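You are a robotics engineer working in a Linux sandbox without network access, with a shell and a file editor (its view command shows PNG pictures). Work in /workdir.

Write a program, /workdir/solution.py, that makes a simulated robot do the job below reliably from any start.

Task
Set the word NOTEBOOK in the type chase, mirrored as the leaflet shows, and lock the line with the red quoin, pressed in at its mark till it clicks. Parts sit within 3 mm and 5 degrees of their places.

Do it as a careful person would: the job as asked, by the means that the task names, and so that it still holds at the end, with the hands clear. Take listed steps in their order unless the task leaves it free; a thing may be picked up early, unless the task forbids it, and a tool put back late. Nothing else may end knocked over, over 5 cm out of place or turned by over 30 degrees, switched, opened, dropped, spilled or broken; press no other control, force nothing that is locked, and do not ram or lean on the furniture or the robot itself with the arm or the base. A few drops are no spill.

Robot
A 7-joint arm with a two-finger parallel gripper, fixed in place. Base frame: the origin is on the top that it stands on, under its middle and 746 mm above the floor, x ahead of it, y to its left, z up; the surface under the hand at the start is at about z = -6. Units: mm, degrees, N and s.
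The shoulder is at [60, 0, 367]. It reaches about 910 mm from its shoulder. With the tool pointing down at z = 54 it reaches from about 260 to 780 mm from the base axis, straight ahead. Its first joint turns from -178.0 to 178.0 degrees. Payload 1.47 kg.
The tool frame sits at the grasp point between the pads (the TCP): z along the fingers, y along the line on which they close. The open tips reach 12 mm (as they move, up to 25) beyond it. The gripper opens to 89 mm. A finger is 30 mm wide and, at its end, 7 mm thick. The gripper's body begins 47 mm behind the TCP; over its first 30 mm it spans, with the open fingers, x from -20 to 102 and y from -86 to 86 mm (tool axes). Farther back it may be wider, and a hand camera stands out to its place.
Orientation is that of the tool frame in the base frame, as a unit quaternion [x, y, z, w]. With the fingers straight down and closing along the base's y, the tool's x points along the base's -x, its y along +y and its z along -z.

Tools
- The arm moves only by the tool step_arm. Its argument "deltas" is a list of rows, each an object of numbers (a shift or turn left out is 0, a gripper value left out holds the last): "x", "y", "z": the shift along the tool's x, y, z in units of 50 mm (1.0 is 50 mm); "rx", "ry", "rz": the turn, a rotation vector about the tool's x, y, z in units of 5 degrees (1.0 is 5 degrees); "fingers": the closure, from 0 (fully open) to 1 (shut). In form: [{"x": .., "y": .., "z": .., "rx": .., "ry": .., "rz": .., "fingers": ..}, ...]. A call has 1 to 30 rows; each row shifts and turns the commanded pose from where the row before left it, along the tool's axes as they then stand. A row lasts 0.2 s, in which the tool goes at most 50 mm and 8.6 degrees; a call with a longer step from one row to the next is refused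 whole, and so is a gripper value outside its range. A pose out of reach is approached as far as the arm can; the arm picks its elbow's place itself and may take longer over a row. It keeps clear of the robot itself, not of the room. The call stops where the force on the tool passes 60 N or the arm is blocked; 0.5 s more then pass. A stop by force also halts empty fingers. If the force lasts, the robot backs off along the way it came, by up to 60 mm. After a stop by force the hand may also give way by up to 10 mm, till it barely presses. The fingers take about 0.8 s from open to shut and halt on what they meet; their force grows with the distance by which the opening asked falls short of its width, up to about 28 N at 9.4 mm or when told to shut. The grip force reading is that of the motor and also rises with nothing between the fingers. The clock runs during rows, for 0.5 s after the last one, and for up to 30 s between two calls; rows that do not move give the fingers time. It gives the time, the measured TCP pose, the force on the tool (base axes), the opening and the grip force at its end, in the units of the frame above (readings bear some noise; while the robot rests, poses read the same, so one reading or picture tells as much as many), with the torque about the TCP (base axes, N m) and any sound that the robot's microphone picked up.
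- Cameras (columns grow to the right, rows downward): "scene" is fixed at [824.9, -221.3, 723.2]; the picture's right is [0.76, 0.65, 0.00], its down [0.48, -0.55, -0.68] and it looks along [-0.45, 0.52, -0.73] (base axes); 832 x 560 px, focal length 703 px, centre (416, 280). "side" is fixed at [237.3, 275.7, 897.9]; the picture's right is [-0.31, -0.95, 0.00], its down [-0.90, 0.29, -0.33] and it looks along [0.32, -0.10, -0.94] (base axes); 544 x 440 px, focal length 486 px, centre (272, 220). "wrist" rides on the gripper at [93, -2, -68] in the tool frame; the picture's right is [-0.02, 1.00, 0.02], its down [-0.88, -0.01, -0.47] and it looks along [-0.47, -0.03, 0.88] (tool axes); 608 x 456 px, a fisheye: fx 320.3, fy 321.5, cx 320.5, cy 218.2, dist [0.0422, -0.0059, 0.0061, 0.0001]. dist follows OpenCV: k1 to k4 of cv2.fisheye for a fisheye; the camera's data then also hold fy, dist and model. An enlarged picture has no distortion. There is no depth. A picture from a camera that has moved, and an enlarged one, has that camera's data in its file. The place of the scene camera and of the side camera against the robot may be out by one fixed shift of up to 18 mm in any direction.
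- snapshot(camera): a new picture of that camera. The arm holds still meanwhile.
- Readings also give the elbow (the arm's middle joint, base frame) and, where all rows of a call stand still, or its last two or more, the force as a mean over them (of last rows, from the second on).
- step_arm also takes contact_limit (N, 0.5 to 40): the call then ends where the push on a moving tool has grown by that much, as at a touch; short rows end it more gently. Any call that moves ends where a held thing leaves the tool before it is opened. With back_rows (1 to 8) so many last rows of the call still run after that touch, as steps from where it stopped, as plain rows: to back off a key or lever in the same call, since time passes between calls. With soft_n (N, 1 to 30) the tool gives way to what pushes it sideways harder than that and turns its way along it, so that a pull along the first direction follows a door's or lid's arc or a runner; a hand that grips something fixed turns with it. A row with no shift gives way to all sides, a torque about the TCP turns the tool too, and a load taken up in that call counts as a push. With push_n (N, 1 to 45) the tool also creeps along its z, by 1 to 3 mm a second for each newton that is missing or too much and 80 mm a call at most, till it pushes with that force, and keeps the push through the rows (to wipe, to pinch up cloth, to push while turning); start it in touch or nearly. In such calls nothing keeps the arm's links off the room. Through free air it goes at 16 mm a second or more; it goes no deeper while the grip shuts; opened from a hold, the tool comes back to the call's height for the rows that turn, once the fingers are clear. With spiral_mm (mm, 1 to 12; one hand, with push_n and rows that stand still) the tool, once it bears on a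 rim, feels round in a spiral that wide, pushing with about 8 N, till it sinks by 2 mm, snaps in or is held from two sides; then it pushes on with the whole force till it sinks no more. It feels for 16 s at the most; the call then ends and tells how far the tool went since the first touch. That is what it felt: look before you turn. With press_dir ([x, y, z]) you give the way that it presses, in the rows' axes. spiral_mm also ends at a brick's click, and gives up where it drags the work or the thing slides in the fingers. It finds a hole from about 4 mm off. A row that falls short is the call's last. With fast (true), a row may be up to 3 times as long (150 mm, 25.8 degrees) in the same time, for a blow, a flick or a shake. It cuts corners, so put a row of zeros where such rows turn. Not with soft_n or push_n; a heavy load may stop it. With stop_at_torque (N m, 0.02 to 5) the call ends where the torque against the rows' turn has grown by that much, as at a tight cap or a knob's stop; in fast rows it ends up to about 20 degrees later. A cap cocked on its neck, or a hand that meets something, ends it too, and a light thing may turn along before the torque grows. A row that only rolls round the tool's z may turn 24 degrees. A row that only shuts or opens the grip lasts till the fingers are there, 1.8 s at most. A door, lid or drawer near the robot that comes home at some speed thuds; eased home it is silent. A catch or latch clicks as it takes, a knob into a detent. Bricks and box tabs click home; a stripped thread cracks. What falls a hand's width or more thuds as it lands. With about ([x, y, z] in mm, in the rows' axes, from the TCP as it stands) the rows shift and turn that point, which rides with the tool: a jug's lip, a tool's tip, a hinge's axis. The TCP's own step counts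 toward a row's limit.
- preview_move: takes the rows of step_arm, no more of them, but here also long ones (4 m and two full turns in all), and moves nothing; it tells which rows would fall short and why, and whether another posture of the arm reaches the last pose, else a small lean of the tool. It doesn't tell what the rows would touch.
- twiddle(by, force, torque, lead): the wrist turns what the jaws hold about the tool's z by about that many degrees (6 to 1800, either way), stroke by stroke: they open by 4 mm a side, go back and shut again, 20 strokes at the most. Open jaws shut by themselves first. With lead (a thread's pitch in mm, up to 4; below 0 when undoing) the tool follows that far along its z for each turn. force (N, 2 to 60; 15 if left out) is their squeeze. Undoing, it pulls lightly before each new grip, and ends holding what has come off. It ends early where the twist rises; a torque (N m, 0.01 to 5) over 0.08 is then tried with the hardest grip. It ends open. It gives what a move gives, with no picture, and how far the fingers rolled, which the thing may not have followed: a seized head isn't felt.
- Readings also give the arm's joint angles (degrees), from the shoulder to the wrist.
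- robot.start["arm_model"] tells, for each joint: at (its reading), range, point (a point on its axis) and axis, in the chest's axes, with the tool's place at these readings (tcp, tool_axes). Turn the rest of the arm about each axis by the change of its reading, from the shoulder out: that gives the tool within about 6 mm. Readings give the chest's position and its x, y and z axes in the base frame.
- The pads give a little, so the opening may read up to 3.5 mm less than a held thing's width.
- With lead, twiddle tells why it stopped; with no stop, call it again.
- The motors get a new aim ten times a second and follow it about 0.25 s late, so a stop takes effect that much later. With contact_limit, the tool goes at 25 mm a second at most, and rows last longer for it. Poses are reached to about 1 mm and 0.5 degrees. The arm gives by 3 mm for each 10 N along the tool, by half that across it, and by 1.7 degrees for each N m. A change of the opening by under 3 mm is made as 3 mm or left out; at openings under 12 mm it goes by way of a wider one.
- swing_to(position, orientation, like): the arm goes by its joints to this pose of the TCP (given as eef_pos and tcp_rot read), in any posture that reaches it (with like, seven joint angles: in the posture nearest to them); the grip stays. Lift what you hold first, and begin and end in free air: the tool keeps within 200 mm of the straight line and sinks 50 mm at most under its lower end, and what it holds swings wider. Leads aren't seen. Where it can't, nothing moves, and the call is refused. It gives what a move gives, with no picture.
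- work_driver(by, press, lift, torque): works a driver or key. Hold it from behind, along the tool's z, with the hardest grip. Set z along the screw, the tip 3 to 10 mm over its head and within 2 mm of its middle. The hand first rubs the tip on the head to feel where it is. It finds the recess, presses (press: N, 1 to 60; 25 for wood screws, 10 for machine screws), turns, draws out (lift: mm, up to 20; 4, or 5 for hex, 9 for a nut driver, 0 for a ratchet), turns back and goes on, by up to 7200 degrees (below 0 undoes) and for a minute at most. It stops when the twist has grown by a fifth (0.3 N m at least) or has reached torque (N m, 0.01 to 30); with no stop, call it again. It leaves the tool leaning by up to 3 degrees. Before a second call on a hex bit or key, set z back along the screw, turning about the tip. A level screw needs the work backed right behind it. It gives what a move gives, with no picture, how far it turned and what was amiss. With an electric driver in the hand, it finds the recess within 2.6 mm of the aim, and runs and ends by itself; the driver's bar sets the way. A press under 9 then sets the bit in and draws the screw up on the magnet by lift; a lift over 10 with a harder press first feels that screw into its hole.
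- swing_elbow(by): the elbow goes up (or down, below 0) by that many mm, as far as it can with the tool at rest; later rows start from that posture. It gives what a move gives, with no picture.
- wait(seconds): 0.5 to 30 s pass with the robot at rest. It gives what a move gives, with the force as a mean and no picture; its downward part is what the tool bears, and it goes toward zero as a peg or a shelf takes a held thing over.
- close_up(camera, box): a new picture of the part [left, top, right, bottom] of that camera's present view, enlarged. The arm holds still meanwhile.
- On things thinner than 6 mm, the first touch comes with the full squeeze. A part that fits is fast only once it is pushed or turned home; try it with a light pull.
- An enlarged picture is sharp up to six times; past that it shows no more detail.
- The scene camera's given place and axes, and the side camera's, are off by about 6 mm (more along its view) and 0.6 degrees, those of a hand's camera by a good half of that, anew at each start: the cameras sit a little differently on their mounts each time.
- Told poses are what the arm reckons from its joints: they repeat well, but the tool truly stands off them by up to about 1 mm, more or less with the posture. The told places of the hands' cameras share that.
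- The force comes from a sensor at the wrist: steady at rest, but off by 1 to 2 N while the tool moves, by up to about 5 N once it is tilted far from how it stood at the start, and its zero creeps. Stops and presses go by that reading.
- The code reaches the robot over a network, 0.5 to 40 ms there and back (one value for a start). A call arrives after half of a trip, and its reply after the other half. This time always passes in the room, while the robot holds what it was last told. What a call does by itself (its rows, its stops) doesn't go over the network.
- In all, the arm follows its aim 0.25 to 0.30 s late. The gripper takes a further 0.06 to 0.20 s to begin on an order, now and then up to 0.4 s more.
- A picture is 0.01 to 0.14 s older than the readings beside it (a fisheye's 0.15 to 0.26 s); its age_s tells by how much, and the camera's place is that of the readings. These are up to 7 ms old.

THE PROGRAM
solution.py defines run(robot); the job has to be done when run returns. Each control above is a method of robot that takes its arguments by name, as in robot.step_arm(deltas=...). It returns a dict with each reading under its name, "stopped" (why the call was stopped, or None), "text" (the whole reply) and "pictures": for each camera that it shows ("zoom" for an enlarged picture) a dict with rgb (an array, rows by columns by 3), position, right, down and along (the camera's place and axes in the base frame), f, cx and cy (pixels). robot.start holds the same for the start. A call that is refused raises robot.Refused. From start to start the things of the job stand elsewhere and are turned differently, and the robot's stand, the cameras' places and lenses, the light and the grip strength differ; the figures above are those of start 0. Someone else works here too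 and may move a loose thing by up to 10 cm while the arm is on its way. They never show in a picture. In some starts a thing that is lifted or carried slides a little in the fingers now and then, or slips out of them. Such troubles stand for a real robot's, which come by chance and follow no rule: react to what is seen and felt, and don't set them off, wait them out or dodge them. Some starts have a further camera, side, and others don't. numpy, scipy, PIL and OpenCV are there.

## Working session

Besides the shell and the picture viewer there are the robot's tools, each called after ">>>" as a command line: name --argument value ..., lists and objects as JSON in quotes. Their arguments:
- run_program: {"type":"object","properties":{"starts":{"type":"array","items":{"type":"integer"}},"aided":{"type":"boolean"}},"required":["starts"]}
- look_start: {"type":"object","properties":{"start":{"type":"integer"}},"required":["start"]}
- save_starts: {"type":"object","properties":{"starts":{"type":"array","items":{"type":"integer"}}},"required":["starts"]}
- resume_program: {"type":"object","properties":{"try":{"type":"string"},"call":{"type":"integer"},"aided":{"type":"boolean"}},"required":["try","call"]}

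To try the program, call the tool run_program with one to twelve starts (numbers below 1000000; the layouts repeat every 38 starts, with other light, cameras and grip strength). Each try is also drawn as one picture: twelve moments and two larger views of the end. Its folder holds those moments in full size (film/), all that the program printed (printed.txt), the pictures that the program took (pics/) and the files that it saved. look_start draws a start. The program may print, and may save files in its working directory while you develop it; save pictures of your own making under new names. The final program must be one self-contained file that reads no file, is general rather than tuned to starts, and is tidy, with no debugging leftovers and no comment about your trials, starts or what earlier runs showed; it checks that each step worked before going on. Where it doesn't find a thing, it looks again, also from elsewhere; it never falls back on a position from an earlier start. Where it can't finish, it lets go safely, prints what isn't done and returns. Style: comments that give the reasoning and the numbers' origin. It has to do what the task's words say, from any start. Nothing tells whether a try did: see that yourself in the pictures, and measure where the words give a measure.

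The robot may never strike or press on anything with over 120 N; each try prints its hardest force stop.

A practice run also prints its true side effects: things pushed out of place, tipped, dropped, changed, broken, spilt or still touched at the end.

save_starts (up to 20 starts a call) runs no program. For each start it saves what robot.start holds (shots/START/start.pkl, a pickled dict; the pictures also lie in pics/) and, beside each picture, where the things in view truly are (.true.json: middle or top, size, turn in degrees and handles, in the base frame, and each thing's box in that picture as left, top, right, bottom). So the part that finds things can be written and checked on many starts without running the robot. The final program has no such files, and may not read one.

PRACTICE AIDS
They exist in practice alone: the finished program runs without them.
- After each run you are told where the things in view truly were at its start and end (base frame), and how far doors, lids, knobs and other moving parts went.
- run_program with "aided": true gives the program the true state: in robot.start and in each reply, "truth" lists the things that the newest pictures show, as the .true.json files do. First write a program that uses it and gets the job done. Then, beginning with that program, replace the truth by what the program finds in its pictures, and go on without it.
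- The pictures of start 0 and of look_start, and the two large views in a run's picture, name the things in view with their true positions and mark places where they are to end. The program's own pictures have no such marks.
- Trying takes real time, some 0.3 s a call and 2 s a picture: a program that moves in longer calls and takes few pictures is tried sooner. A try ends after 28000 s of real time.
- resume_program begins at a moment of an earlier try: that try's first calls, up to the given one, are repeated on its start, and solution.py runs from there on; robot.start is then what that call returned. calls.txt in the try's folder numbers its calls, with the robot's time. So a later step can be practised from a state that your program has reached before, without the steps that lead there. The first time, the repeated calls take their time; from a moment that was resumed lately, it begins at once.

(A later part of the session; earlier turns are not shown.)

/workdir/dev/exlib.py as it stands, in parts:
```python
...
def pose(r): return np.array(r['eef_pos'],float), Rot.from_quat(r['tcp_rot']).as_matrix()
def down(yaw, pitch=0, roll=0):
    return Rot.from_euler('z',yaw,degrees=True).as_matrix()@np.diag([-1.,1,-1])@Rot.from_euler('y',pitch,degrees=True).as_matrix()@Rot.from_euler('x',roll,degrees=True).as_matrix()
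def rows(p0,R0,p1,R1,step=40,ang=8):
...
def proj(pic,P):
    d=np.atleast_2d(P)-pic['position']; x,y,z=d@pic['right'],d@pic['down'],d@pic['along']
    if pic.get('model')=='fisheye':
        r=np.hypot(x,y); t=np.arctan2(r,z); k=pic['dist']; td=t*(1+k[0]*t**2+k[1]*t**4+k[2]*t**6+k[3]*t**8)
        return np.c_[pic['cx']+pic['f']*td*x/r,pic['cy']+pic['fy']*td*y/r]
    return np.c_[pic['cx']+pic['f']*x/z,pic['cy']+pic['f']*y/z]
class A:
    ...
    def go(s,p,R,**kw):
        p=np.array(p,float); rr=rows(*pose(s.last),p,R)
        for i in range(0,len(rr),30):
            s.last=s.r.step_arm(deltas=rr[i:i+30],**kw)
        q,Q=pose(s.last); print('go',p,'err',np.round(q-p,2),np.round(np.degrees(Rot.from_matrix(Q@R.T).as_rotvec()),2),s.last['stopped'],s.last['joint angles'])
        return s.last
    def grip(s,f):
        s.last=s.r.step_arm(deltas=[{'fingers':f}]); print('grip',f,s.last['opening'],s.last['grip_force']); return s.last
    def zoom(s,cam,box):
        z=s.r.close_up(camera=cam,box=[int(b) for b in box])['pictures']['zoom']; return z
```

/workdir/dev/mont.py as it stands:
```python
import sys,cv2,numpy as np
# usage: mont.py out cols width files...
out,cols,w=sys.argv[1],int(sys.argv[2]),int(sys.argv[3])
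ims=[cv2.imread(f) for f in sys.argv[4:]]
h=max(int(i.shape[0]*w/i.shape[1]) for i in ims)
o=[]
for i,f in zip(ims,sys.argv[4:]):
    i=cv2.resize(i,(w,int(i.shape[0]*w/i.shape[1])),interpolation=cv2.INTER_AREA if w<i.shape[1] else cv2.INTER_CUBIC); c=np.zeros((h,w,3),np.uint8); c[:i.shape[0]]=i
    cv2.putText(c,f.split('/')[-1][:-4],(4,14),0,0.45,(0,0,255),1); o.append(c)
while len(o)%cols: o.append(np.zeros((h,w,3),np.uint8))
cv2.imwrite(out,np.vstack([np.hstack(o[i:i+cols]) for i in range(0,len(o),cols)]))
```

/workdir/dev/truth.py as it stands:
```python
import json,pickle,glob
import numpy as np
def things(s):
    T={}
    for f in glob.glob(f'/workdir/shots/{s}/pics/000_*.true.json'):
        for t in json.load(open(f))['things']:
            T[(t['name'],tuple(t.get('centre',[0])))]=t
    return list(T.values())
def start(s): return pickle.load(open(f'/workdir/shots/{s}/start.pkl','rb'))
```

```bash
cd /workdir/dev; python3 -c "
from truth import *
for s in (1,39,77):
    st=start(s); print(s,list(st['pictures']),st['eef_pos'],st['pictures']['scene']['position'],st['pictures']['wrist']['f'],st['pictures']['wrist']['position']-st['eef_pos'],st['pictures']['wrist']['along'])
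    print('  '+'; '.join(f\"{t['name'][7:9]}{t['centre']}{t['yaw']},{t['tilt']},{t['size'][2]}\" for t in things(s)))
print('lying not on table')
import os
for s in sorted(map(int,os.listdir('../shots'))):
    T=things(s); z=min(t['foot_top_z'][0] for t in T); st=start(s); w=st['pictures']['wrist']
    o=[(t['name'][7],t['centre'],t['foot_top_z'][0]-z,t['tilt']) for t in T if t['tilt']>2 and t['foot_top_z'][0]>z+2]
    n=[(t['name'][7],t['centre'][:2]) for t in T if t['centre'][0]<215 and abs(t['centre'][1])<240]
    print(s,z,len(st['pictures']),np.round(w['position']-st['eef_pos']),np.round(w['along'],2),o,n)
"
python3 - <<'E'
import sys; sys.path.insert(0,'/workdir/dev')
from truth import *
def back(p,u,v,z):
    d=p['along']+p['right']*(u-p['cx'])/p['f']+p['down']*(v-p['cy'])/p['f']; return np.round(p['position']+d*(z-p['position'][2])/d[2])
p=start(13)['pictures']['scene']
for uv in [(133,297),(334,166),(235,103),(13,203),(208,108),(174,222)]: print(back(p,*uv,100))
E
```

```text
1 ['scene', 'wrist', 'side'] [228.5, 402.5, 296.4] [ 120.  -282.9  870.6] 328.3 [-90.6   3.4  63.8] [ 0.4583  0.0209 -0.8886]
  n [628.0, 222.0, 5.0]-147.0,0,23.0; o [657.0, 76.0, 15.0]-5.0,0,23.0; t [809.0, 161.0, 5.0]-77.0,0,23.0; e [182.0, 94.0, 15.0]-7.0,0,23.0; b [252.0, 216.0, 5.0]5.0,0,23.0; o [722.0, 163.0, 5.0]-56.0,0,23.0; o [562.0, 27.0, 10.0]-69.0,29,23.0; k [203.0, 24.0, 4.0]170.0,90,23.0;  q[424.0, 177.0, 2.0]-175.0,90,36.0; [401.0, 348.0, 116.0]2.0,0,246.0; a [190.0, 157.0, 15.0]-7.0,0,24.0; d [285.0, 146.0, 15.0]-7.0,0,22.0; l [278.0, 83.0, 15.0]-7.0,0,23.0
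39 ['scene', 'wrist', 'side'] [282.7, 273.9, 322.4] [  57.3 -405.5  719. ] 325.1 [-93.   -2.9  68.7] [ 0.5108  0.0655 -0.8572]
  n [628.0, 222.0, 5.0]-147.0,0,23.0; o [657.0, 76.0, 15.0]-5.0,0,23.0; t [809.0, 161.0, 5.0]-77.0,0,23.0; e [182.0, 94.0, 15.0]-7.0,0,23.0; b [252.0, 216.0, 5.0]5.0,0,23.0; o [722.0, 162.0, 5.0]-56.0,0,23.0; o [562.0, 24.0, 10.0]-71.0,36,23.0; k [205.0, 28.0, 4.0]173.0,90,23.0;  q[424.0, 177.0, 2.0]-175.0,90,36.0; [401.0, 348.0, 116.0]2.0,0,246.0; d [285.0, 146.0, 15.0]-7.0,0,22.0; a [190.0, 157.0, 15.0]-7.0,0,24.0; l [278.0, 83.0, 15.0]-7.0,0,23.0
77 ['scene', 'wrist', 'side'] [457.3, -72.6, 331.3] [-115.6 -304.3  610. ] 319.2 [-93.2  -4.8  65.6] [ 0.5186  0.042  -0.854 ]
  n [628.0, 222.0, 5.0]-147.0,0,23.0; o [657.0, 76.0, 15.0]-5.0,0,23.0; t [809.0, 161.0, 5.0]-77.0,0,23.0; e [182.0, 94.0, 15.0]-7.0,0,23.0; b [252.0, 216.0, 5.0]5.0,0,23.0; o [722.0, 162.0, 5.0]-56.0,0,23.0; o [563.0, 26.0, 10.0]-70.0,31,23.0; k [222.0, 17.0, 2.0]78.0,90,23.0;  q[424.0, 177.0, 2.0]-175.0,90,36.0; p [657.0, 38.0, 15.0]-7.0,0,22.0; l [278.0, 83.0, 15.0]-7.0,0,23.0; d [285.0, 146.0, 15.0]-7.0,0,22.0
lying not on table
0 -6.0 3 [-93.  -2.  69.] [ 0.47 -0.03 -0.88] [] [('e', [203.0, 208.0])]
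1 -7.0 3 [-91.   3.  64.] [ 0.46  0.02 -0.89] [] [('e', [182.0, 94.0]), ('k', [203.0, 24.0]), ('a', [190.0, 157.0])]
2 -7.0 3 [-91.   5.  63.] [ 0.47  0.05 -0.88] [] []
3 -7.0 3 [-86.   4.  67.] [ 0.56  0.01 -0.83] [] []
4 -8.0 3 [-91.   4.  64.] [ 0.46 -0.02 -0.89] [] []
5 -6.0 3 [-89.  -5.  66.] [ 0.55  0.05 -0.83] [] [('e', [208.0, 200.0])]
6 -8.0 3 [-91.   2.  66.] [ 0.58  0.05 -0.81] [] []
7 -4.0 3 [-92.   1.  69.] [ 0.45  0.04 -0.89] [] [('a', [213.0, 199.0])]
8 -1.0 3 [-96.   2.  68.] [ 0.52  0.02 -0.86] [] [('e', [186.0, 144.0]), ('k', [210.0, 79.0]), ('a', [188.0, 208.0])]
9 -9.0 3 [-88.  -2.  66.] [ 0.47  0.04 -0.88] [] []
10 0.0 3 [-87.   3.  65.] [ 0.49  0.05 -0.87] [] []
11 -7.0 3 [-94.  -3.  67.] [ 0.5   0.02 -0.86] [] []
12 -5.0 3 [-92.   2.  66.] [ 0.53  0.01 -0.85] [] [('e', [148.0, 213.0]), ('k', [196.0, 146.0])]
13 -6.0 3 [-90.  -5.  69.] [ 0.46 -0.02 -0.89] [] [('e', [200.0, -52.0]), ('b', [194.0, 145.0]), ('k', [188.0, 17.0]), ('a', [146.0, 150.0])]
14 -6.0 3 [-86.  -2.  63.] [ 0.47  0.05 -0.88] [] []
15 -1.0 3 [-87.  -5.  67.] [ 0.59 -0.02 -0.81] [] []
16 -10.0 3 [-88.   3.  63.] [ 0.57 -0.02 -0.82] [] [('e', [181.0, -165.0])]
17 -7.0 3 [-91.   4.  66.] [ 0.44 -0.02 -0.9 ] [] []
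18 -6.0 3 [-87.  -1.  68.] [ 0.55  0.02 -0.83] [] []
19 -4.0 3 [-88.   2.  68.] [ 0.47  0.02 -0.88] [] [('e', [212.0, 146.0]), ('a', [191.0, 186.0])]
20 -7.0 3 [-88.  -1.  64.] [ 0.54 -0.03 -0.84] [] [('e', [164.0, -131.0]), ('k', [175.0, -96.0])]
21 -10.0 3 [-90.  -3.  68.] [ 0.49  0.03 -0.87] [] [('e', [194.0, 147.0]), ('k', [185.0, 83.0]), ('a', [132.0, 182.0])]
22 -7.0 3 [-90.  -5.  65.] [ 0.47 -0.02 -0.88] [] [('k', [181.0, 92.0])]
23 -2.0 3 [-94.   1.  67.] [ 0.56  0.02 -0.83] [] []
24 -1.0 3 [-85.  -0.  64.] [ 0.5  -0.   -0.87] [] []
25 -3.0 3 [-86.   3.  63.] [ 0.57 -0.03 -0.82] [] []
26 -5.0 3 [-88.  -2.  67.] [ 0.57 -0.06 -0.82] [] []
27 -4.0 3 [-92.   1.  64.] [ 0.48 -0.01 -0.88] [] []
28 -3.0 3 [-94.  -5.  68.] [ 0.58 -0.04 -0.81] [] []
29 -5.0 3 [-94.  -4.  67.] [ 0.46  0.05 -0.89] [] [('e', [213.0, 201.0])]
30 -6.0 3 [-90.  -5.  68.] [ 0.5   0.   -0.87] [] [('e', [166.0, 215.0])]
31 -5.0 3 [-89.  -3.  64.] [ 0.52 -0.04 -0.85] [] []
32 -2.0 3 [-92.  -6.  64.] [ 0.58 -0.08 -0.81] [] []
33 -10.0 3 [-85.   2.  64.] [ 0.55 -0.03 -0.83] [] []
34 -10.0 3 [-92.  -7.  65.] [ 0.49  0.03 -0.87] [] []
35 -4.0 3 [-86.   2.  67.] [ 0.54 -0.06 -0.84] [] [('e', [145.0, 179.0]), ('k', [189.0, 194.0])]
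36 -2.0 3 [-92.   1.  64.] [ 0.52 -0.02 -0.85] [] []
37 -6.0 3 [-84.   4.  65.] [ 0.52  0.06 -0.85] [] [('e', [194.0, 81.0])]
38 -6.0 3 [-87.   5.  66.] [ 0.57  0.   -0.82] [] [('e', [203.0, 208.0])]
39 -7.0 3 [-93.  -3.  69.] [ 0.51  0.07 -0.86] [] [('e', [182.0, 94.0]), ('k', [205.0, 28.0]), ('a', [190.0, 157.0])]
40 -7.0 3 [-91.  -6.  68.] [ 0.5   0.03 -0.87] [] []
41 -7.0 3 [-88.  -2.  66.] [ 0.52  0.03 -0.85] [] []
42 -8.0 3 [-94.   0.  66.] [ 0.58 -0.07 -0.81] [] []
44 -8.0 3 [-86.  -1.  65.] [ 0.52 -0.02 -0.85] [] []
51 -6.0 3 [-95.   5.  68.] [ 0.55  0.05 -0.83] [] [('e', [200.0, -52.0]), ('b', [194.0, 145.0]), ('k', [187.0, 18.0]), ('a', [146.0, 150.0])]
76 -6.0 3 [-92.  -2.  68.] [ 0.56  0.02 -0.83] [] [('e', [203.0, 208.0])]
77 -7.0 3 [-93.  -5.  66.] [ 0.52  0.04 -0.85] [] [('e', [182.0, 94.0])]
78 -7.0 3 [-92.   3.  66.] [ 0.56 -0.04 -0.83] [] []
1001 -6.0 3 [-88.   4.  69.] [ 0.5  -0.07 -0.86] [] [('e', [200.0, -52.0]), ('b', [194.0, 145.0]), ('k', [187.0, 8.0]), ('a', [146.0, 150.0])]
1002 -6.0 3 [-96.   4.  69.] [ 0.54 -0.02 -0.84] [] []
[ 140. -128.  100.]
[147. 198. 100.]
[-70. 200. 100.]
[-118. -139.  100.]
[-91. 165. 100.]
[ 72. -18. 100.]
```

```bash
cd /workdir/dev; cat > plat.py <<'E'
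from truth import *; from exlib import proj
import cv2
ims=[]
x0,x1,y0,y1,z0,z1=-120,135,-115,205,75,100
for s,c in [(0,'scene'),(13,'scene'),(51,'scene'),(21,'scene'),(13,'side'),(20,'side'),(35,'side'),(12,'side'),(20,'scene')]:
    p=start(s)['pictures'][c]; im=cv2.resize(p['rgb'][:,:,::-1].copy(),None,fx=2,fy=2)
    im=np.clip(255*(im/255)**0.6,0,255).astype(np.uint8)
    for z in (z1,):
        uv=proj(p,[[x0,y0,z],[x1,y0,z],[x1,y1,z],[x0,y1,z]])*2
        cv2.polylines(im,[uv.astype(np.int32)],True,(0,0,255),1)
    a=np.linspace(0,6.3,40); cv2.polylines(im,[(proj(p,np.c_[60+63*np.cos(a),63*np.sin(a),a*0+100])*2).astype(np.int32)],True,(0,255,255),1)
    c=proj(p,[60,40,100])[0]*2; 
    r=int(p['f']*2*260/np.linalg.norm(p['position']-[60,40,100]))
    ims.append(cv2.resize(cv2.getRectSubPix(cv2.copyMakeBorder(im,1,1,1,1,0),(2*r,2*r),(c[0]+1,c[1]+1)),(480,480)))
cv2.imwrite('a.jpg',np.vstack([np.hstack(ims[i:i+3]) for i in (0,3,6)]))
E
python3 plat.py
cat > grip.py <<'E'
import cv2,json,numpy as np
from exlib import *
def load(f):
    p=json.load(open(f+'.json')); p={k:(np.array(v) if isinstance(v,list) else v) for k,v in p.items()}; p['rgb']=cv2.imread(f+'.png'); return p
p=load('../runs/004_start0/pics/026_zoom')
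# orthographic resample around TCP at distance 600
def crop(p,ext,s):
    x=np.arange(ext[0],ext[1],1/s); y=np.arange(ext[2],ext[3],1/s); X,Y=np.meshgrid(x,y)
    im=cv2.remap(p['rgb'],(p['cx']+p['f']*X/600).astype('f'),(p['cy']+p['f']*Y/600).astype('f'),1)
    im=np.clip(255*(im/255)**0.6,0,255).astype(np.uint8)
    for v in range(-300,300,20):
        cv2.line(im,(int((v-ext[0])*s),0),(int((v-ext[0])*s),8),(0,0,255)); cv2.putText(im,str(v),(int((v-ext[0])*s),20),0,0.35,(0,0,255))
        cv2.line(im,(0,int((v-ext[2])*s)),(8,int((v-ext[2])*s)),(0,0,255)); cv2.putText(im,str(v),(10,int((v-ext[2])*s)),0,0.35,(0,0,255))
    return im
a=crop(p,(-130,80,-240,40),3)
b=crop(load('../runs/004_start0/pics/013_zoom'),(-70,70,-65,40),4)
c=crop(load('../runs/004_start0/pics/025_zoom'),(-70,70,-65,40),4)
cv2.imwrite('b.jpg',np.hstack([a,np.vstack([b,c])]))
E
python3 grip.py
```

```text
(no output)
```

View /workdir/dev/a.jpg

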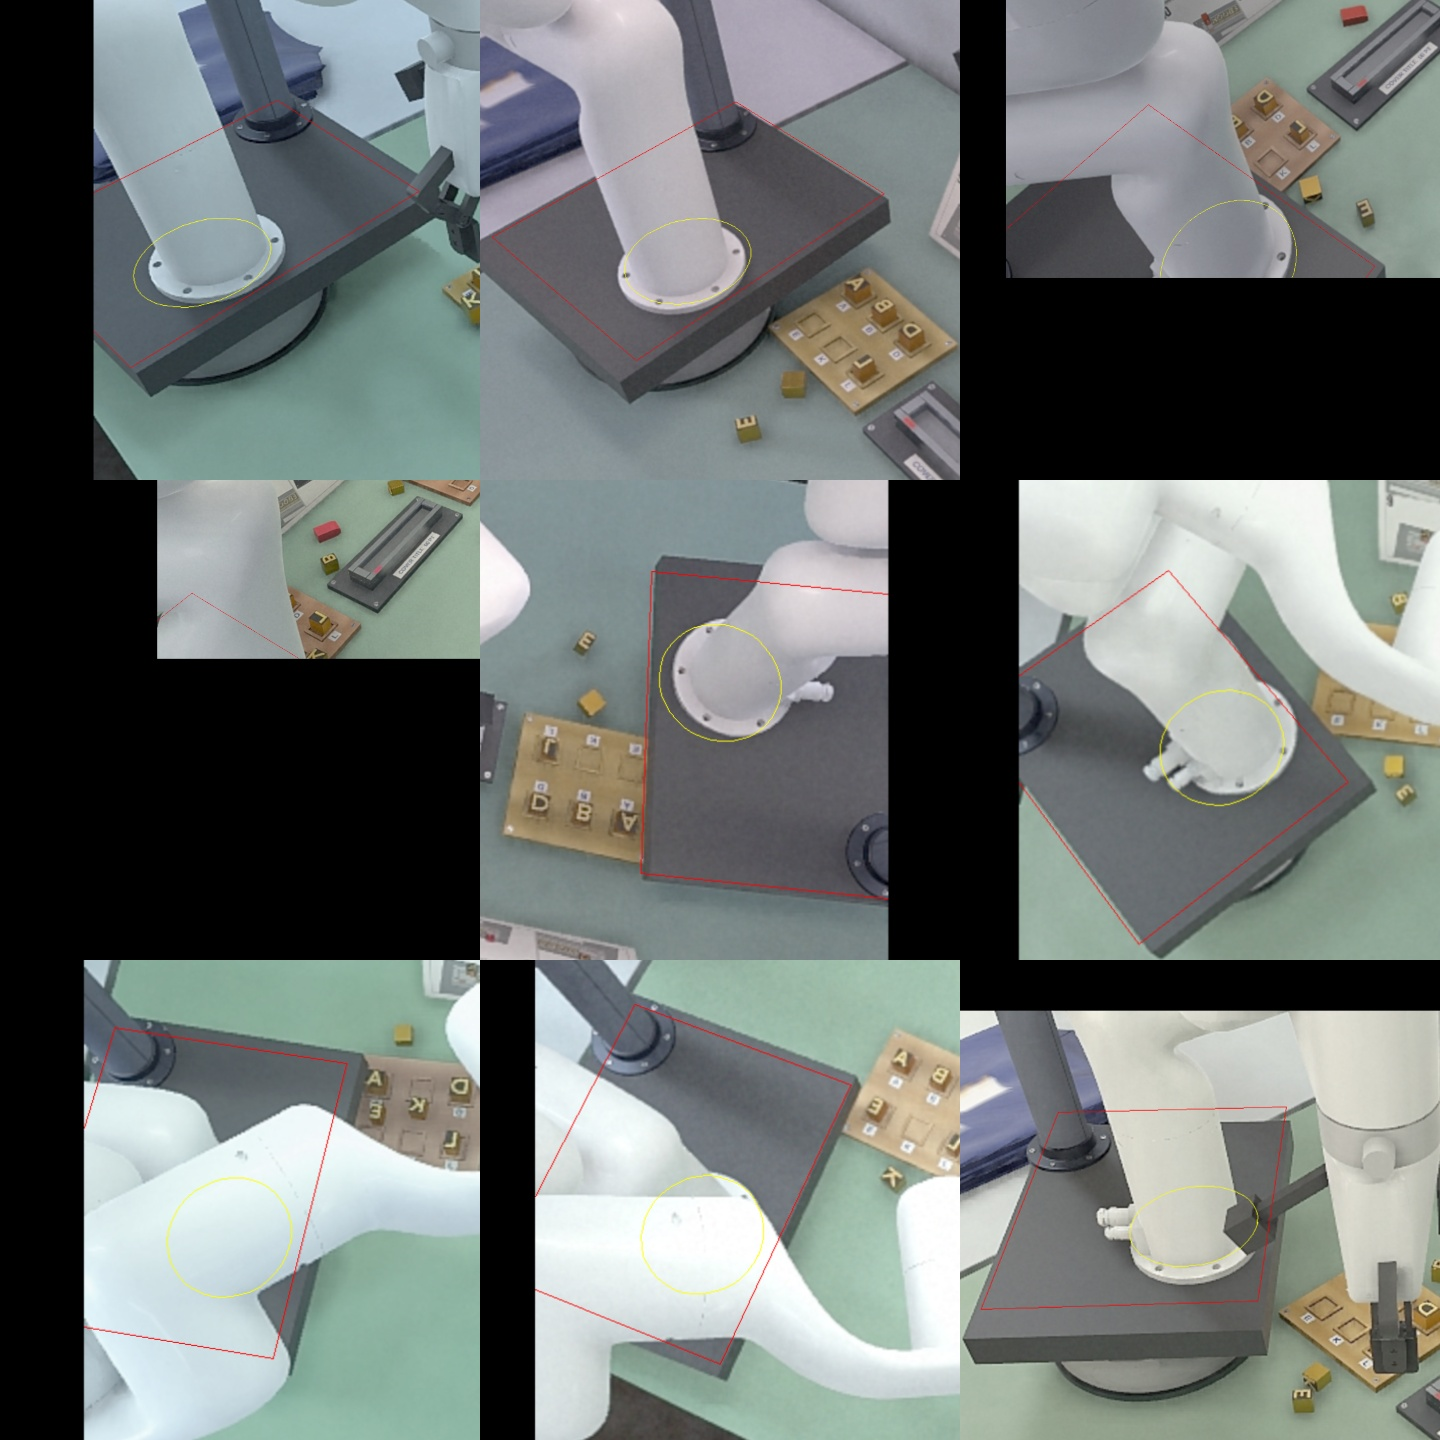

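View /workdir/dev/b.jpg

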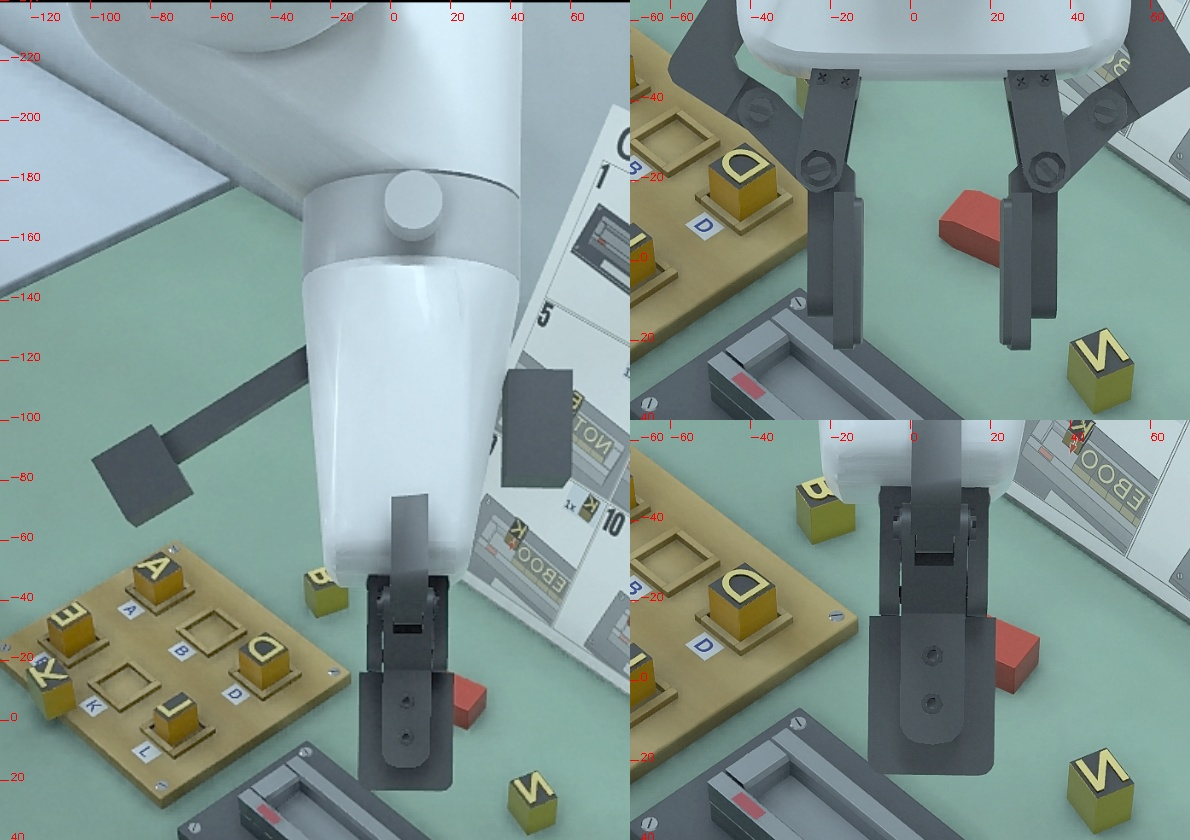

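```bash
cd /workdir && mkdir -p src && cat > dev/kin.py <<'E'
import numpy as np
from scipy.spatial.transform import Rotation as Rot
def skew(v): return np.array([[0,-v[2],v[1]],[v[2],0,-v[0]],[-v[1],v[0],0.]])
class Kin:
    def __init__(s,start):
        m=start['arm_model']; C=np.array(start['chest axes']).T; c=np.array(start['chest position'])
        s.at=np.array(m['at']); s.lo,s.hi=np.array(m['range']).T
        s.point=np.array(m['point'])@C.T+c; a=np.array(m['axis'])@C.T; s.axis=a/np.linalg.norm(a,axis=1)[:,None]
        s.tcp=C@m['tcp']+c; s.R=Rot.from_quat(start['tcp_rot']).as_matrix()
        s.K=[skew(a) for a in s.axis]
    def fk(s,q):
        q=np.radians(np.atleast_2d(q)-s.at); n=len(q)
        R=np.tile(np.eye(3),(n,1,1)); t=np.zeros((n,3)); P=[];A=[]
        for j in range(7):
            p=R@s.point[j]+t; P.append(p); A.append(R@s.axis[j])
            K=s.K[j]; R=R@(np.eye(3)+np.sin(q[:,j,None,None])*K+(1-np.cos(q[:,j,None,None]))*(K@K))
            t=p-R@s.point[j]
        return R@s.tcp+t, R@s.R, np.stack(P,1), np.stack(A,1)
    def ik(s,p,R,q,it=40):
        q=np.array(np.atleast_2d(q),float); W=np.array([1,1,0.1,1,1,1,1.])
        for _ in range(it):
            t,Q,P,A=s.fk(q)
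            e=np.c_[(p-t)/300,Rot.from_matrix(R@Q.transpose(0,2,1)).as_rotvec()]
            J=np.concatenate([np.cross(A,t[:,None]-P)/300,A],2).transpose(0,2,1)*W
            d=(J.transpose(0,2,1)@np.linalg.solve(J@J.transpose(0,2,1)+2e-3*np.eye(6),e[...,None]))[...,0]*W
            d*=np.minimum(1,0.4/(np.abs(d).max(1,keepdims=True)+1e-9))
            q+=np.degrees(d); q[:,6]=(q[:,6]+180)%360-180; q[:,:6]=np.clip(q[:,:6],s.lo[:6],s.hi[:6])
        return q,np.linalg.norm(e,axis=1)*300
    def solve(s,p,R):
        p=np.array(p,float); q,e=s.ik(p,R,[np.degrees(np.arctan2(p[1],p[0]-60)),-30,0,130,0,45,0]); return q[0],e[0]
E
cd dev; python3 - <<'E'
from truth import *; from kin import *; from exlib import *
np.set_printoptions(precision=1,suppress=True,linewidth=150)
k=Kin(start(0))
for s in (0,1,2,3,9,14): print(k.fk(start(s)['joint angles'])[0],start(s)['eef_pos'],start(s)['joint angles'])
print(k.fk([0,0,0,0,0,0,0])); 
for r in (190,250,300,400,500,600,700,750,780,800,850,890,930):
    for tilt in (-30,0,30,45):
        q,e=k.solve([r,0,30],down(180,tilt))
        if e<1: print(r,tilt,q,down(180,tilt)[:,2])
E
```

```text
[[371.1 126.5 254.1]] [370.7, 126.5, 253.4] [66.6, -27.9, -43.4, 149.3, -23.4, 54.0, -139.0]
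[[228.4 402.5 296.5]] [228.5, 402.5, 296.4] [61.8, -4.3, 5.4, 127.0, 0.5, 57.3, -113.1]
[[ 390.4 -289.4  307.6]] [390.8, -289.0, 307.7] [-45.4, -4.5, 4.1, 125.3, 0.4, 59.2, 138.5]
[[467.3 258.  257. ]] [467.3, 258.1, 256.3] [8.2, 7.7, 24.9, 120.6, -4.1, 52.5, -144.5]
[[ 191.6 -470.7  344.1]] [191.1, -470.7, 344.3] [-73.0, 3.0, -1.4, 110.6, 0.1, 66.4, 105.5]
[[ 114.3 -473.9  266.7]] [114.4, -473.6, 266.5] [-80.6, 5.2, -2.9, 121.2, 0.3, 53.5, 96.3]
(array([[ -40.8,   -0.1, 1249.4]]), array([[[-1., -0., -0.],
        [ 0., -1., -0.],
        [-0., -0.,  1.]]]), array([[[  60. ,   -0.1,  367.1],
        [  60. ,   -0.1,  367.1],
        [  60. ,   -0.2,  660.1],
        [ 112.5,   -0.1,  660.1],
        [  35.1,   -0.1, 1002.6],
        [  35.1,   -0.1, 1002.6],
        [ -40.8,   -0.1, 1099.6]]]), array([[[ 0.,  0.,  1.],
        [ 0.,  1.,  0.],
        [ 0.,  0.,  1.],
        [ 0.,  1., -0.],
        [-0.,  0.,  1.],
        [ 0.,  1., -0.],
        [-0.,  0.,  1.]]]))
190 -30 [  0.1  18.    0.  167.    0.1  25.   -0. ] [-0.5  0.  -0.9]
250 -30 [  0.   21.5   0.  156.1   0.   32.4  -0. ] [-0.5  0.  -0.9]
250 0 [  0.   19.2  -0.  178.7  -0.  -17.9   0.1] [ 0.  0. -1.]
300 -30 [  0.   25.3   0.  146.6   0.   38.2  -0. ] [-0.5  0.  -0.9]
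300 0 [  0.   18.9   0.  170.6  -0.1  -9.5   0.1] [ 0.  0. -1.]
300 30 [  0.1  58.8   0.  174.2   0.  -83.    0. ] [ 0.5 -0.  -0.9]
400 -30 [  0.   34.7   0.  125.7   0.   49.7  -0. ] [-0.5  0.  -0.9]
400 0 [  0.   23.8   0.  152.7   0.1   3.5  -0.1] [ 0.  0. -1.]
400 30 [  0.   42.9   0.  164.2   0.  -57.    0. ] [ 0.5 -0.  -0.9]
400 45 [  0.   62.2   0.  159.8   0.  -87.    0. ] [ 0.7 -0.  -0.7]
500 -30 [  0.   46.7   0.  101.    0.   62.3   0. ] [-0.5  0.  -0.9]
500 0 [  0.   32.1   0.  132.8   0.   15.1  -0. ] [ 0.  0. -1.]
500 30 [  0.   40.4   0.  148.9  -0.  -39.2   0. ] [ 0.5 -0.  -0.9]
500 45 [  0.   53.8   0.  148.    0.  -66.8   0. ] [ 0.7 -0.  -0.7]
600 -30 [ 0.  64.6  0.  66.   0.  79.5  0. ] [-0.5  0.  -0.9]
600 0 [  0.   43.    0.  109.7   0.   27.4  -0. ] [ 0.  0. -1.]
600 30 [  0.   44.4   0.  130.4  -0.  -24.7   0. ] [ 0.5 -0.  -0.9]
600 45 [  0.   53.5   0.  131.9   0.  -50.3   0. ] [ 0.7 -0.  -0.7]
700 0 [ 0.  58.   0.  79.7  0.  42.4 -0. ] [ 0.  0. -1.]
700 30 [  0.   52.6   0.  108.1  -0.  -10.6   0. ] [ 0.5 -0.  -0.9]
700 45 [  0.   58.5   0.  111.7  -0.  -35.2   0. ] [ 0.7 -0.  -0.7]
750 0 [ 0.  69.8  0.  56.8  0.  53.4  0. ] [ 0.  0. -1.]
750 30 [ 0.  58.3  0.  94.8 -0.  -3.1  0. ] [ 0.5 -0.  -0.9]
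750 45 [  0.   62.8   0.   99.6  -0.  -27.4   0. ] [ 0.7 -0.  -0.7]
780 30 [ 0.  62.5  0.  85.6  0.   2.   0. ] [ 0.5 -0.  -0.9]
780 45 [  0.   66.1   0.   91.4  -0.  -22.4   0. ] [ 0.7 -0.  -0.7]
800 30 [ 0.  65.8  0.  78.7  0.   5.6 -0. ] [ 0.5 -0.  -0.9]
800 45 [  0.   68.7   0.   85.3  -0.  -18.9   0. ] [ 0.7 -0.  -0.7]
850 30 [ 0.  76.9  0.  56.   0.  17.2 -0. ] [ 0.5 -0.  -0.9]
850 45 [ 0.  77.   0.  66.8 -0.  -8.8  0. ] [ 0.7 -0.  -0.7]
890 45 [ 0.  89.   0.  42.4 -0.   3.6  0. ] [ 0.7 -0.  -0.7]
```

```bash
cd /workdir && cat >> dev/exlib.py <<'E'
def load(f):
    import json
    p=json.load(open(f+'.json')); p={k:(np.array(v) if isinstance(v,list) else v) for k,v in p.items()}; p['rgb']=cv2.imread(f+'.png')[:,:,::-1].copy(); return p
class B(A):
    def __init__(s,robot):
        A.__init__(s,robot); s.k=Kin(robot.start); w=robot.start['pictures']['wrist']; p,R=pose(robot.start)
        s.w=w; s.cp=R.T@(w['position']-p); s.cR=R.T@np.c_[w['right'],w['down'],w['along']]; s.shots=[]
    def swing(s,p,R):
        q,e=s.k.solve(p,R)
        try: s.last=s.r.swing_to(position=[float(v) for v in p],orientation=[float(v) for v in Rot.from_matrix(R).as_quat()],like=[float(v) for v in q])
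        except s.r.Refused as x: print('refused',p,q.round(),e,x); return False
        t,Q=pose(s.last); print('swing',np.round(p),'err',np.round(t-p,2),np.round(np.degrees(Rot.from_matrix(Q@R.T).as_rotvec()),2),s.last['stopped'],q.round(),s.last['joint angles'],s.last['time_s'])
        return True
    def cam(s):
        p,R=pose(s.last); C=R@s.cR; return dict(s.w,position=p+R@s.cp,right=C[:,0],down=C[:,1],along=C[:,2])
    def shot(s,P,rad,tag=''):
        c=s.cam(); u,v=proj(c,np.array(P,float))[0]; h=c['f']*rad/np.linalg.norm(P-c['position'])
        z=s.zoom('wrist',[max(0,u-h),max(0,v-h),min(608,u+h),min(456,v+h)]); s.shots.append((tag,z,pose(s.last),s.last['opening']))
    def view(s,P,d,yaw,pitch=0,roll=0):
        R=down(yaw,pitch,roll); return s.swing(np.array(P)-R@s.cR[:,2]*d-R@s.cp,R)
E
cat dev/kin.py dev/exlib.py > solution.py; cat >> solution.py <<'E'
import time
def run(robot):
    np.set_printoptions(suppress=True,linewidth=200)
    a=B(robot); C=np.array([458,196,15.]); ax=np.array([1,-0.09,0])
    t=time.time()
    for yaw,pitch in [(-20,0),(-90,0),(-170,0),(100,0),(100,28),(180,28),(-170,-20)]:
        if not a.view(C,240,yaw,pitch): continue
        a.shot(C,125,'chase'); a.shot(C-80*ax,45,'left'); a.shot(C+80*ax,45,'right')
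    print('time',time.time()-t)
    a.swing([450,0,100],down(180))
    for f in (0,0.5,0.75):
        a.grip(f); p,R=pose(a.last); a.shot(p+R[:,2]*10,75 if f==0 else 45,'fingers')
    for i in range(3):
        a.go([450,0,40],down(180))
    for d in (0.2,0.2,0.2,-0.2,0.5,0.5,0,0):
        a.last=robot.step_arm(deltas=[{'x':d/50}]); print(d,a.last['eef_pos'],a.last['tcp_rot'],a.last['joint angles'])
    a.last=robot.step_arm(deltas=[{'z':1/50}]*30,contact_limit=4); print(a.last['text'])
    a.last=robot.wait(seconds=0.5); print(a.last['eef_pos'],a.last['wrist_force'])
    for d in (0,0.5,0.5,0.5,-1,-1,-1):
        a.last=robot.step_arm(deltas=[{'z':d/50}]); print(d,a.last['eef_pos'],a.last['wrist_force'],a.last['opening'])
    a.go([450,0,120],down(180))
    for yaw,pitch,roll in [(180,-25,0),(90,0,25),(90,0,-25),(135,-25,0),(180,-15,0),(20,30,0)]:
        R=down(yaw,pitch,roll); P=np.array([188,17,25.])
        if R[0,2]>0: continue
        if a.swing(P-R[:,2]*50+[40,0,30],R):
            print(R[:,2].round(2),robot.preview_move(deltas=rows(*pose(a.last),P,R,10,8))['text'])
    pickle.dump(a.shots,open('shots.pkl','wb'))
E
```

```text
(no output)
```

>>> run_program --starts '[0]' --aided true

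```text
start 0: the program ran to its end; ended at 54 s after 66 calls; force stops 0; side effects: none; picture: runs/006_start0/film.png
truly, at the start (base frame, mm): letter n type middle [479.0, 286.0, 6.0], turned 69.0 degrees; letter o type middle [545.0, 275.0, 6.0], turned 60.0 degrees; letter t type middle [716.0, 198.0, 16.0], turned -84.0 degrees; letter e type middle [203.0, 208.0, 16.0], turned -5.0 degrees; letter b type middle [283.0, 337.0, 6.0], turned 158.0 degrees; letter o type middle [669.0, 330.0, 6.0], turned 16.0 degrees; letter o type middle [552.0, 213.0, 17.0], turned -168.0 degrees; letter k type middle [229.0, 168.0, 16.0], turned -106.0 degrees; locking quoin middle [393.0, 320.0, 3.0], turned -171.0 degrees; letter l type middle [298.0, 199.0, 15.0], turned -5.0 degrees; letter d type middle [304.0, 262.0, 16.0], turned -5.0 degrees; letter a type middle [209.0, 271.0, 15.0], turned -5.0 degrees; letter p type middle [679.0, 163.0, 16.0], turned -5.0 degrees; leaflet middle [506.0, 480.0, 119.0], turned -5.0 degrees
truly, at the end (base frame, mm): letter n type middle [479.0, 286.0, 6.0], turned 69.0 degrees; letter o type middle [545.0, 275.0, 6.0], turned 60.0 degrees; letter t type middle [716.0, 198.0, 16.0], turned -84.0 degrees; letter e type middle [203.0, 208.0, 16.0], turned -5.0 degrees; letter b type middle [283.0, 337.0, 6.0], turned 158.0 degrees; letter o type middle [669.0, 330.0, 6.0], turned 16.0 degrees; letter o type middle [552.0, 213.0, 17.0], turned -168.0 degrees; letter k type middle [229.0, 168.0, 16.0], turned -106.0 degrees; locking quoin middle [393.0, 320.0, 3.0], turned -171.0 degrees; letter l type middle [298.0, 199.0, 15.0], turned -5.0 degrees; letter d type middle [304.0, 262.0, 16.0], turned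 -5.0 degrees; letter a type middle [209.0, 271.0, 15.0], turned -5.0 degrees
, -0.3]
0.5 [451.7, -0.8, 39.1] [1.0, 0.002, 0.002, 0.001] [0.4, 25.9, -0.4, 143.4, 0.2, 10.5, -0.4]
0 [451.6, -0.8, 39.0] [1.0, 0.002, 0.002, 0.001] [0.4, 25.9, -0.4, 143.4, 0.2, 10.5, -0.4]
0 [451.6, -0.8, 39.0] [1.0, 0.002, 0.002, 0.001] [0.4, 25.9, -0.4, 143.4, 0.2, 10.5, -0.4]
time_s: 33.8
eef_pos: [451.5, -0.0, 19.7]
tcp_rot: [1.0, -0.003, 0.001, 0.001]
wrist_force: [0.2, 0.1, 0.4]
moment: [0.0, 0.02, 0.01]
opening: 22.5
grip_force: 0.1
joint angles: [0.4, 29.9, -0.3, 142.2, 0.5, 7.8, 0.0]
elbow: [252.0, 1.0, 594.9]
joints allow a turn about the tool's z of: [230.0, -230.0]
chest position: [-0.0, -0.1, 367.1]
chest axes: [[1.0, 0.0, 0.0], [0.0, 1.0, 0.0], [0.0, 0.0, 1.0]]
stopped in row 22: the force on the tool changed by as much as was asked; the commanded pose now lies on the row's line, as far along as the tool got
[451.4, -0.2, 19.7] [0.1, 0.0, 0.4]
0 [451.4, -0.1, 19.7] [0.1, 0.1, 0.3] 22.5
0.5 [451.4, -0.1, 19.7] [0.2, 0.0, 0.3] 22.5
0.5 [451.4, -0.1, 19.6] [-0.8, -0.2, 2.9] 22.5
0.5 [451.4, -0.1, 19.6] [-0.6, -0.1, 2.9] 22.5
-1 [451.4, -0.1, 19.6] [-0.6, -0.2, 2.8] 22.5
-1 [451.5, -0.0, 19.7] [0.2, 0.2, 0.4] 22.5
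-1 [451.7, -0.1, 20.5] [0.3, 0.1, 0.1] 22.5
go [450.   0. 120.] err [ 0.3 -0.2  0.3] [-0.11  0.    0.23] None [0.7, 9.8, -0.6, 145.7, -0.1, 24.4, -0.1]
swing [249.  17. 100.] err [ 1.07 -0.4  -0.22] [-0.   -0.18  0.  ] None [  4.  -0.  -0. 163.   2.  42.   2.] [2.3, -0.5, 1.4, 163.3, 2.3, 42.0, 1.6] 43.3
[-0.42  0.   -0.91] every row is in reach
swing [249.  17. 100.] err [ 0.27 -0.6  -0.52] [-0.06 -0.09  0.1 ] None [  3.  -0.   1. 163.   2.  42.  92.] [1.9, -0.4, 1.8, 163.4, 2.3, 42.0, 91.5] 46.6
[-0.42  0.   -0.91] every row is in reach
swing [243.   2. 100.] err [-0.24 -0.36 -0.92] [ 0.08  0.24 -0.17] None [-11.  -4.  -0. 168.  22.  39.  14.] [-3.4, -3.9, -7.8, 168.1, 21.2, 39.1, 14.7] 48.9
[-0.3   0.3  -0.91] every row is in reach
swing [241.  17. 103.] err [-0.34  0.3   0.1 ] [-0.23  0.17  0.03] None [  5. -11.  -0. 174.   2.  32.   3.] [3.5, -11.0, 1.4, 173.5, 2.4, 32.8, 2.6] 50.1
[-0.26  0.   -0.97] every row is in reach
swing [251.  26.  98.] err [-0.09  0.55 -0.1 ] [-0.22 -0.02  0.09] None [ 10.   4.   2. 159.  -6.  47. 177.] [26.5, 4.7, -14.3, 158.5, -4.3, 46.8, 175.6] 54.2
[-0.47 -0.17 -0.87] would fall short: row 10 (row 10: the arm would meet the robot's body; short by 10.0 mm and 0.0 degrees; no clear posture reaches the last pose from here; it does with the tool turned by [-12.0, 7.0, 5.0] degrees about the base axes)
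```

```bash
cd /workdir; head -25 runs/006_start0/printed.txt | cut -c1-220; ls runs/006_start0; python3 dev/mont.py dev/a.jpg 3 500 $(ls runs/006_start0/pics/*zoom.png | sed -n '1,3p;10,12p;22,24p')
```

```text
swing [444. 212. 158.] err [-0.03  0.31 -0.46] [-0.25 -0.07  0.08] None [  30.   11.   -1.  135.    0.   34. -131.] [28.8, 10.9, 0.3, 135.0, -0.4, 34.2, -130.8] 1.7
swing [468. 215. 158.] err [ 0.63  0.26 -0.16] [-0.08  0.08  0.08] None [ 28.  14.  -0. 130.   0.  36. -62.] [30.8, 14.4, -3.1, 129.9, 1.3, 35.9, -63.4] 3.9
swing [478. 189. 158.] err [-0.36 -0.4  -0.46] [0.22 0.13 0.1 ] None [ 24.  14.   0. 131.  -0.  35.  14.] [25.5, 13.9, -1.3, 130.8, 0.9, 35.4, 13.5] 6.2
swing [451. 176. 158.] err [0.1  0.46 0.04] [ 0.    0.   -0.02] None [ 24.   9.   1. 137.  -0.  33. 104.] [26.0, 9.3, -1.7, 137.2, 0.5, 33.5, 103.9] 8.8
swing [439. 244. 150.] err [ 0.22  0.17 -0.04] [-0.01 -0.07  0.13] None [ 42.  23.   1. 118. -28.  58. 142.] [42.7, 23.4, 0.1, 118.1, -28.0, 57.8, 141.8] 10.4
swing [407. 186. 150.] err [-0.2  -0.43 -0.34] [-0.14 -0.02  0.08] None [ 23.   3.   1. 152. -92.  11. 113.] [26.8, 2.5, -2.5, 152.0, -91.5, 11.2, 113.2] 12.4
swing [525. 197. 143.] err [-0.27  0.01  0.3 ] [-0.29  0.09  0.3 ] None [21. 35.  0. 97.  4. 67.  9.] [20.8, 35.3, 0.8, 97.3, 3.4, 67.2, 9.5] 15.3
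time 25.763044595718384
swing [450   0 100] err [-0.3 -0.1  0.1] [-0.11 -0.23  0.23] None [  0.  14.   0. 146.   0.  21.  -0.] [0.2, 13.5, -0.2, 145.9, -0.1, 20.4, -0.1] 17.1
grip 0 88.8 0.1
grip 0.5 44.5 0.0
grip 0.75 22.5 0.1
go [450.   0.  40.] err [0.  0.3 0.6] [ 0.34  0.23 -0.34] None [-0.2, 25.5, 0.3, 143.6, 0.8, 11.2, -0.5]
go [450.   0.  40.] err [-0.4  0.2  0.3] [-0.11 -0.23  0.23] None [0.5, 25.5, -0.4, 143.9, 0.2, 10.4, -0.3]
go [450.   0.  40.] err [ 0.2 -0.6 -0.9] [-0.11 -0.23  0.23] None [0.4, 25.7, -0.4, 143.7, 0.2, 10.4, -0.4]
0.2 [450.1, -0.5, 39.1] [1.0, 0.002, 0.002, 0.001] [0.4, 25.7, -0.4, 143.7, 0.2, 10.4, -0.4]
0.2 [450.1, -0.5, 39.1] [1.0, 0.002, 0.002, 0.001] [0.4, 25.7, -0.4, 143.7, 0.2, 10.4, -0.4]
0.2 [451.0, 0.0, 39.1] [1.0, 0.002, 0.002, 0.001] [0.5, 25.8, -0.4, 143.6, 0.2, 10.5, -0.3]
-0.2 [451.0, -0.1, 39.0] [1.0, 0.002, 0.002, 0.001] [0.5, 25.8, -0.4, 143.6, 0.2, 10.5, -0.3]
0.5 [451.0, -0.1, 39.1] [1.0, 0.002, 0.002, 0.001] [0.5, 25.8, -0.4, 143.6, 0.2, 10.5, -0.3]
0.5 [451.7, -0.8, 39.1] [1.0, 0.002, 0.002, 0.001] [0.4, 25.9, -0.4, 143.4, 0.2, 10.5, -0.4]
0 [451.6, -0.8, 39.0] [1.0, 0.002, 0.002, 0.001] [0.4, 25.9, -0.4, 143.4, 0.2, 10.5, -0.4]
0 [451.6, -0.8, 39.0] [1.0, 0.002, 0.002, 0.001] [0.4, 25.9, -0.4, 143.4, 0.2, 10.5, -0.4]
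time_s: 33.8
eef_pos: [451.5, -0.0, 19.7]
calls.txt
film
film.png
pics
printed.txt
shots.pkl
solution.py
```

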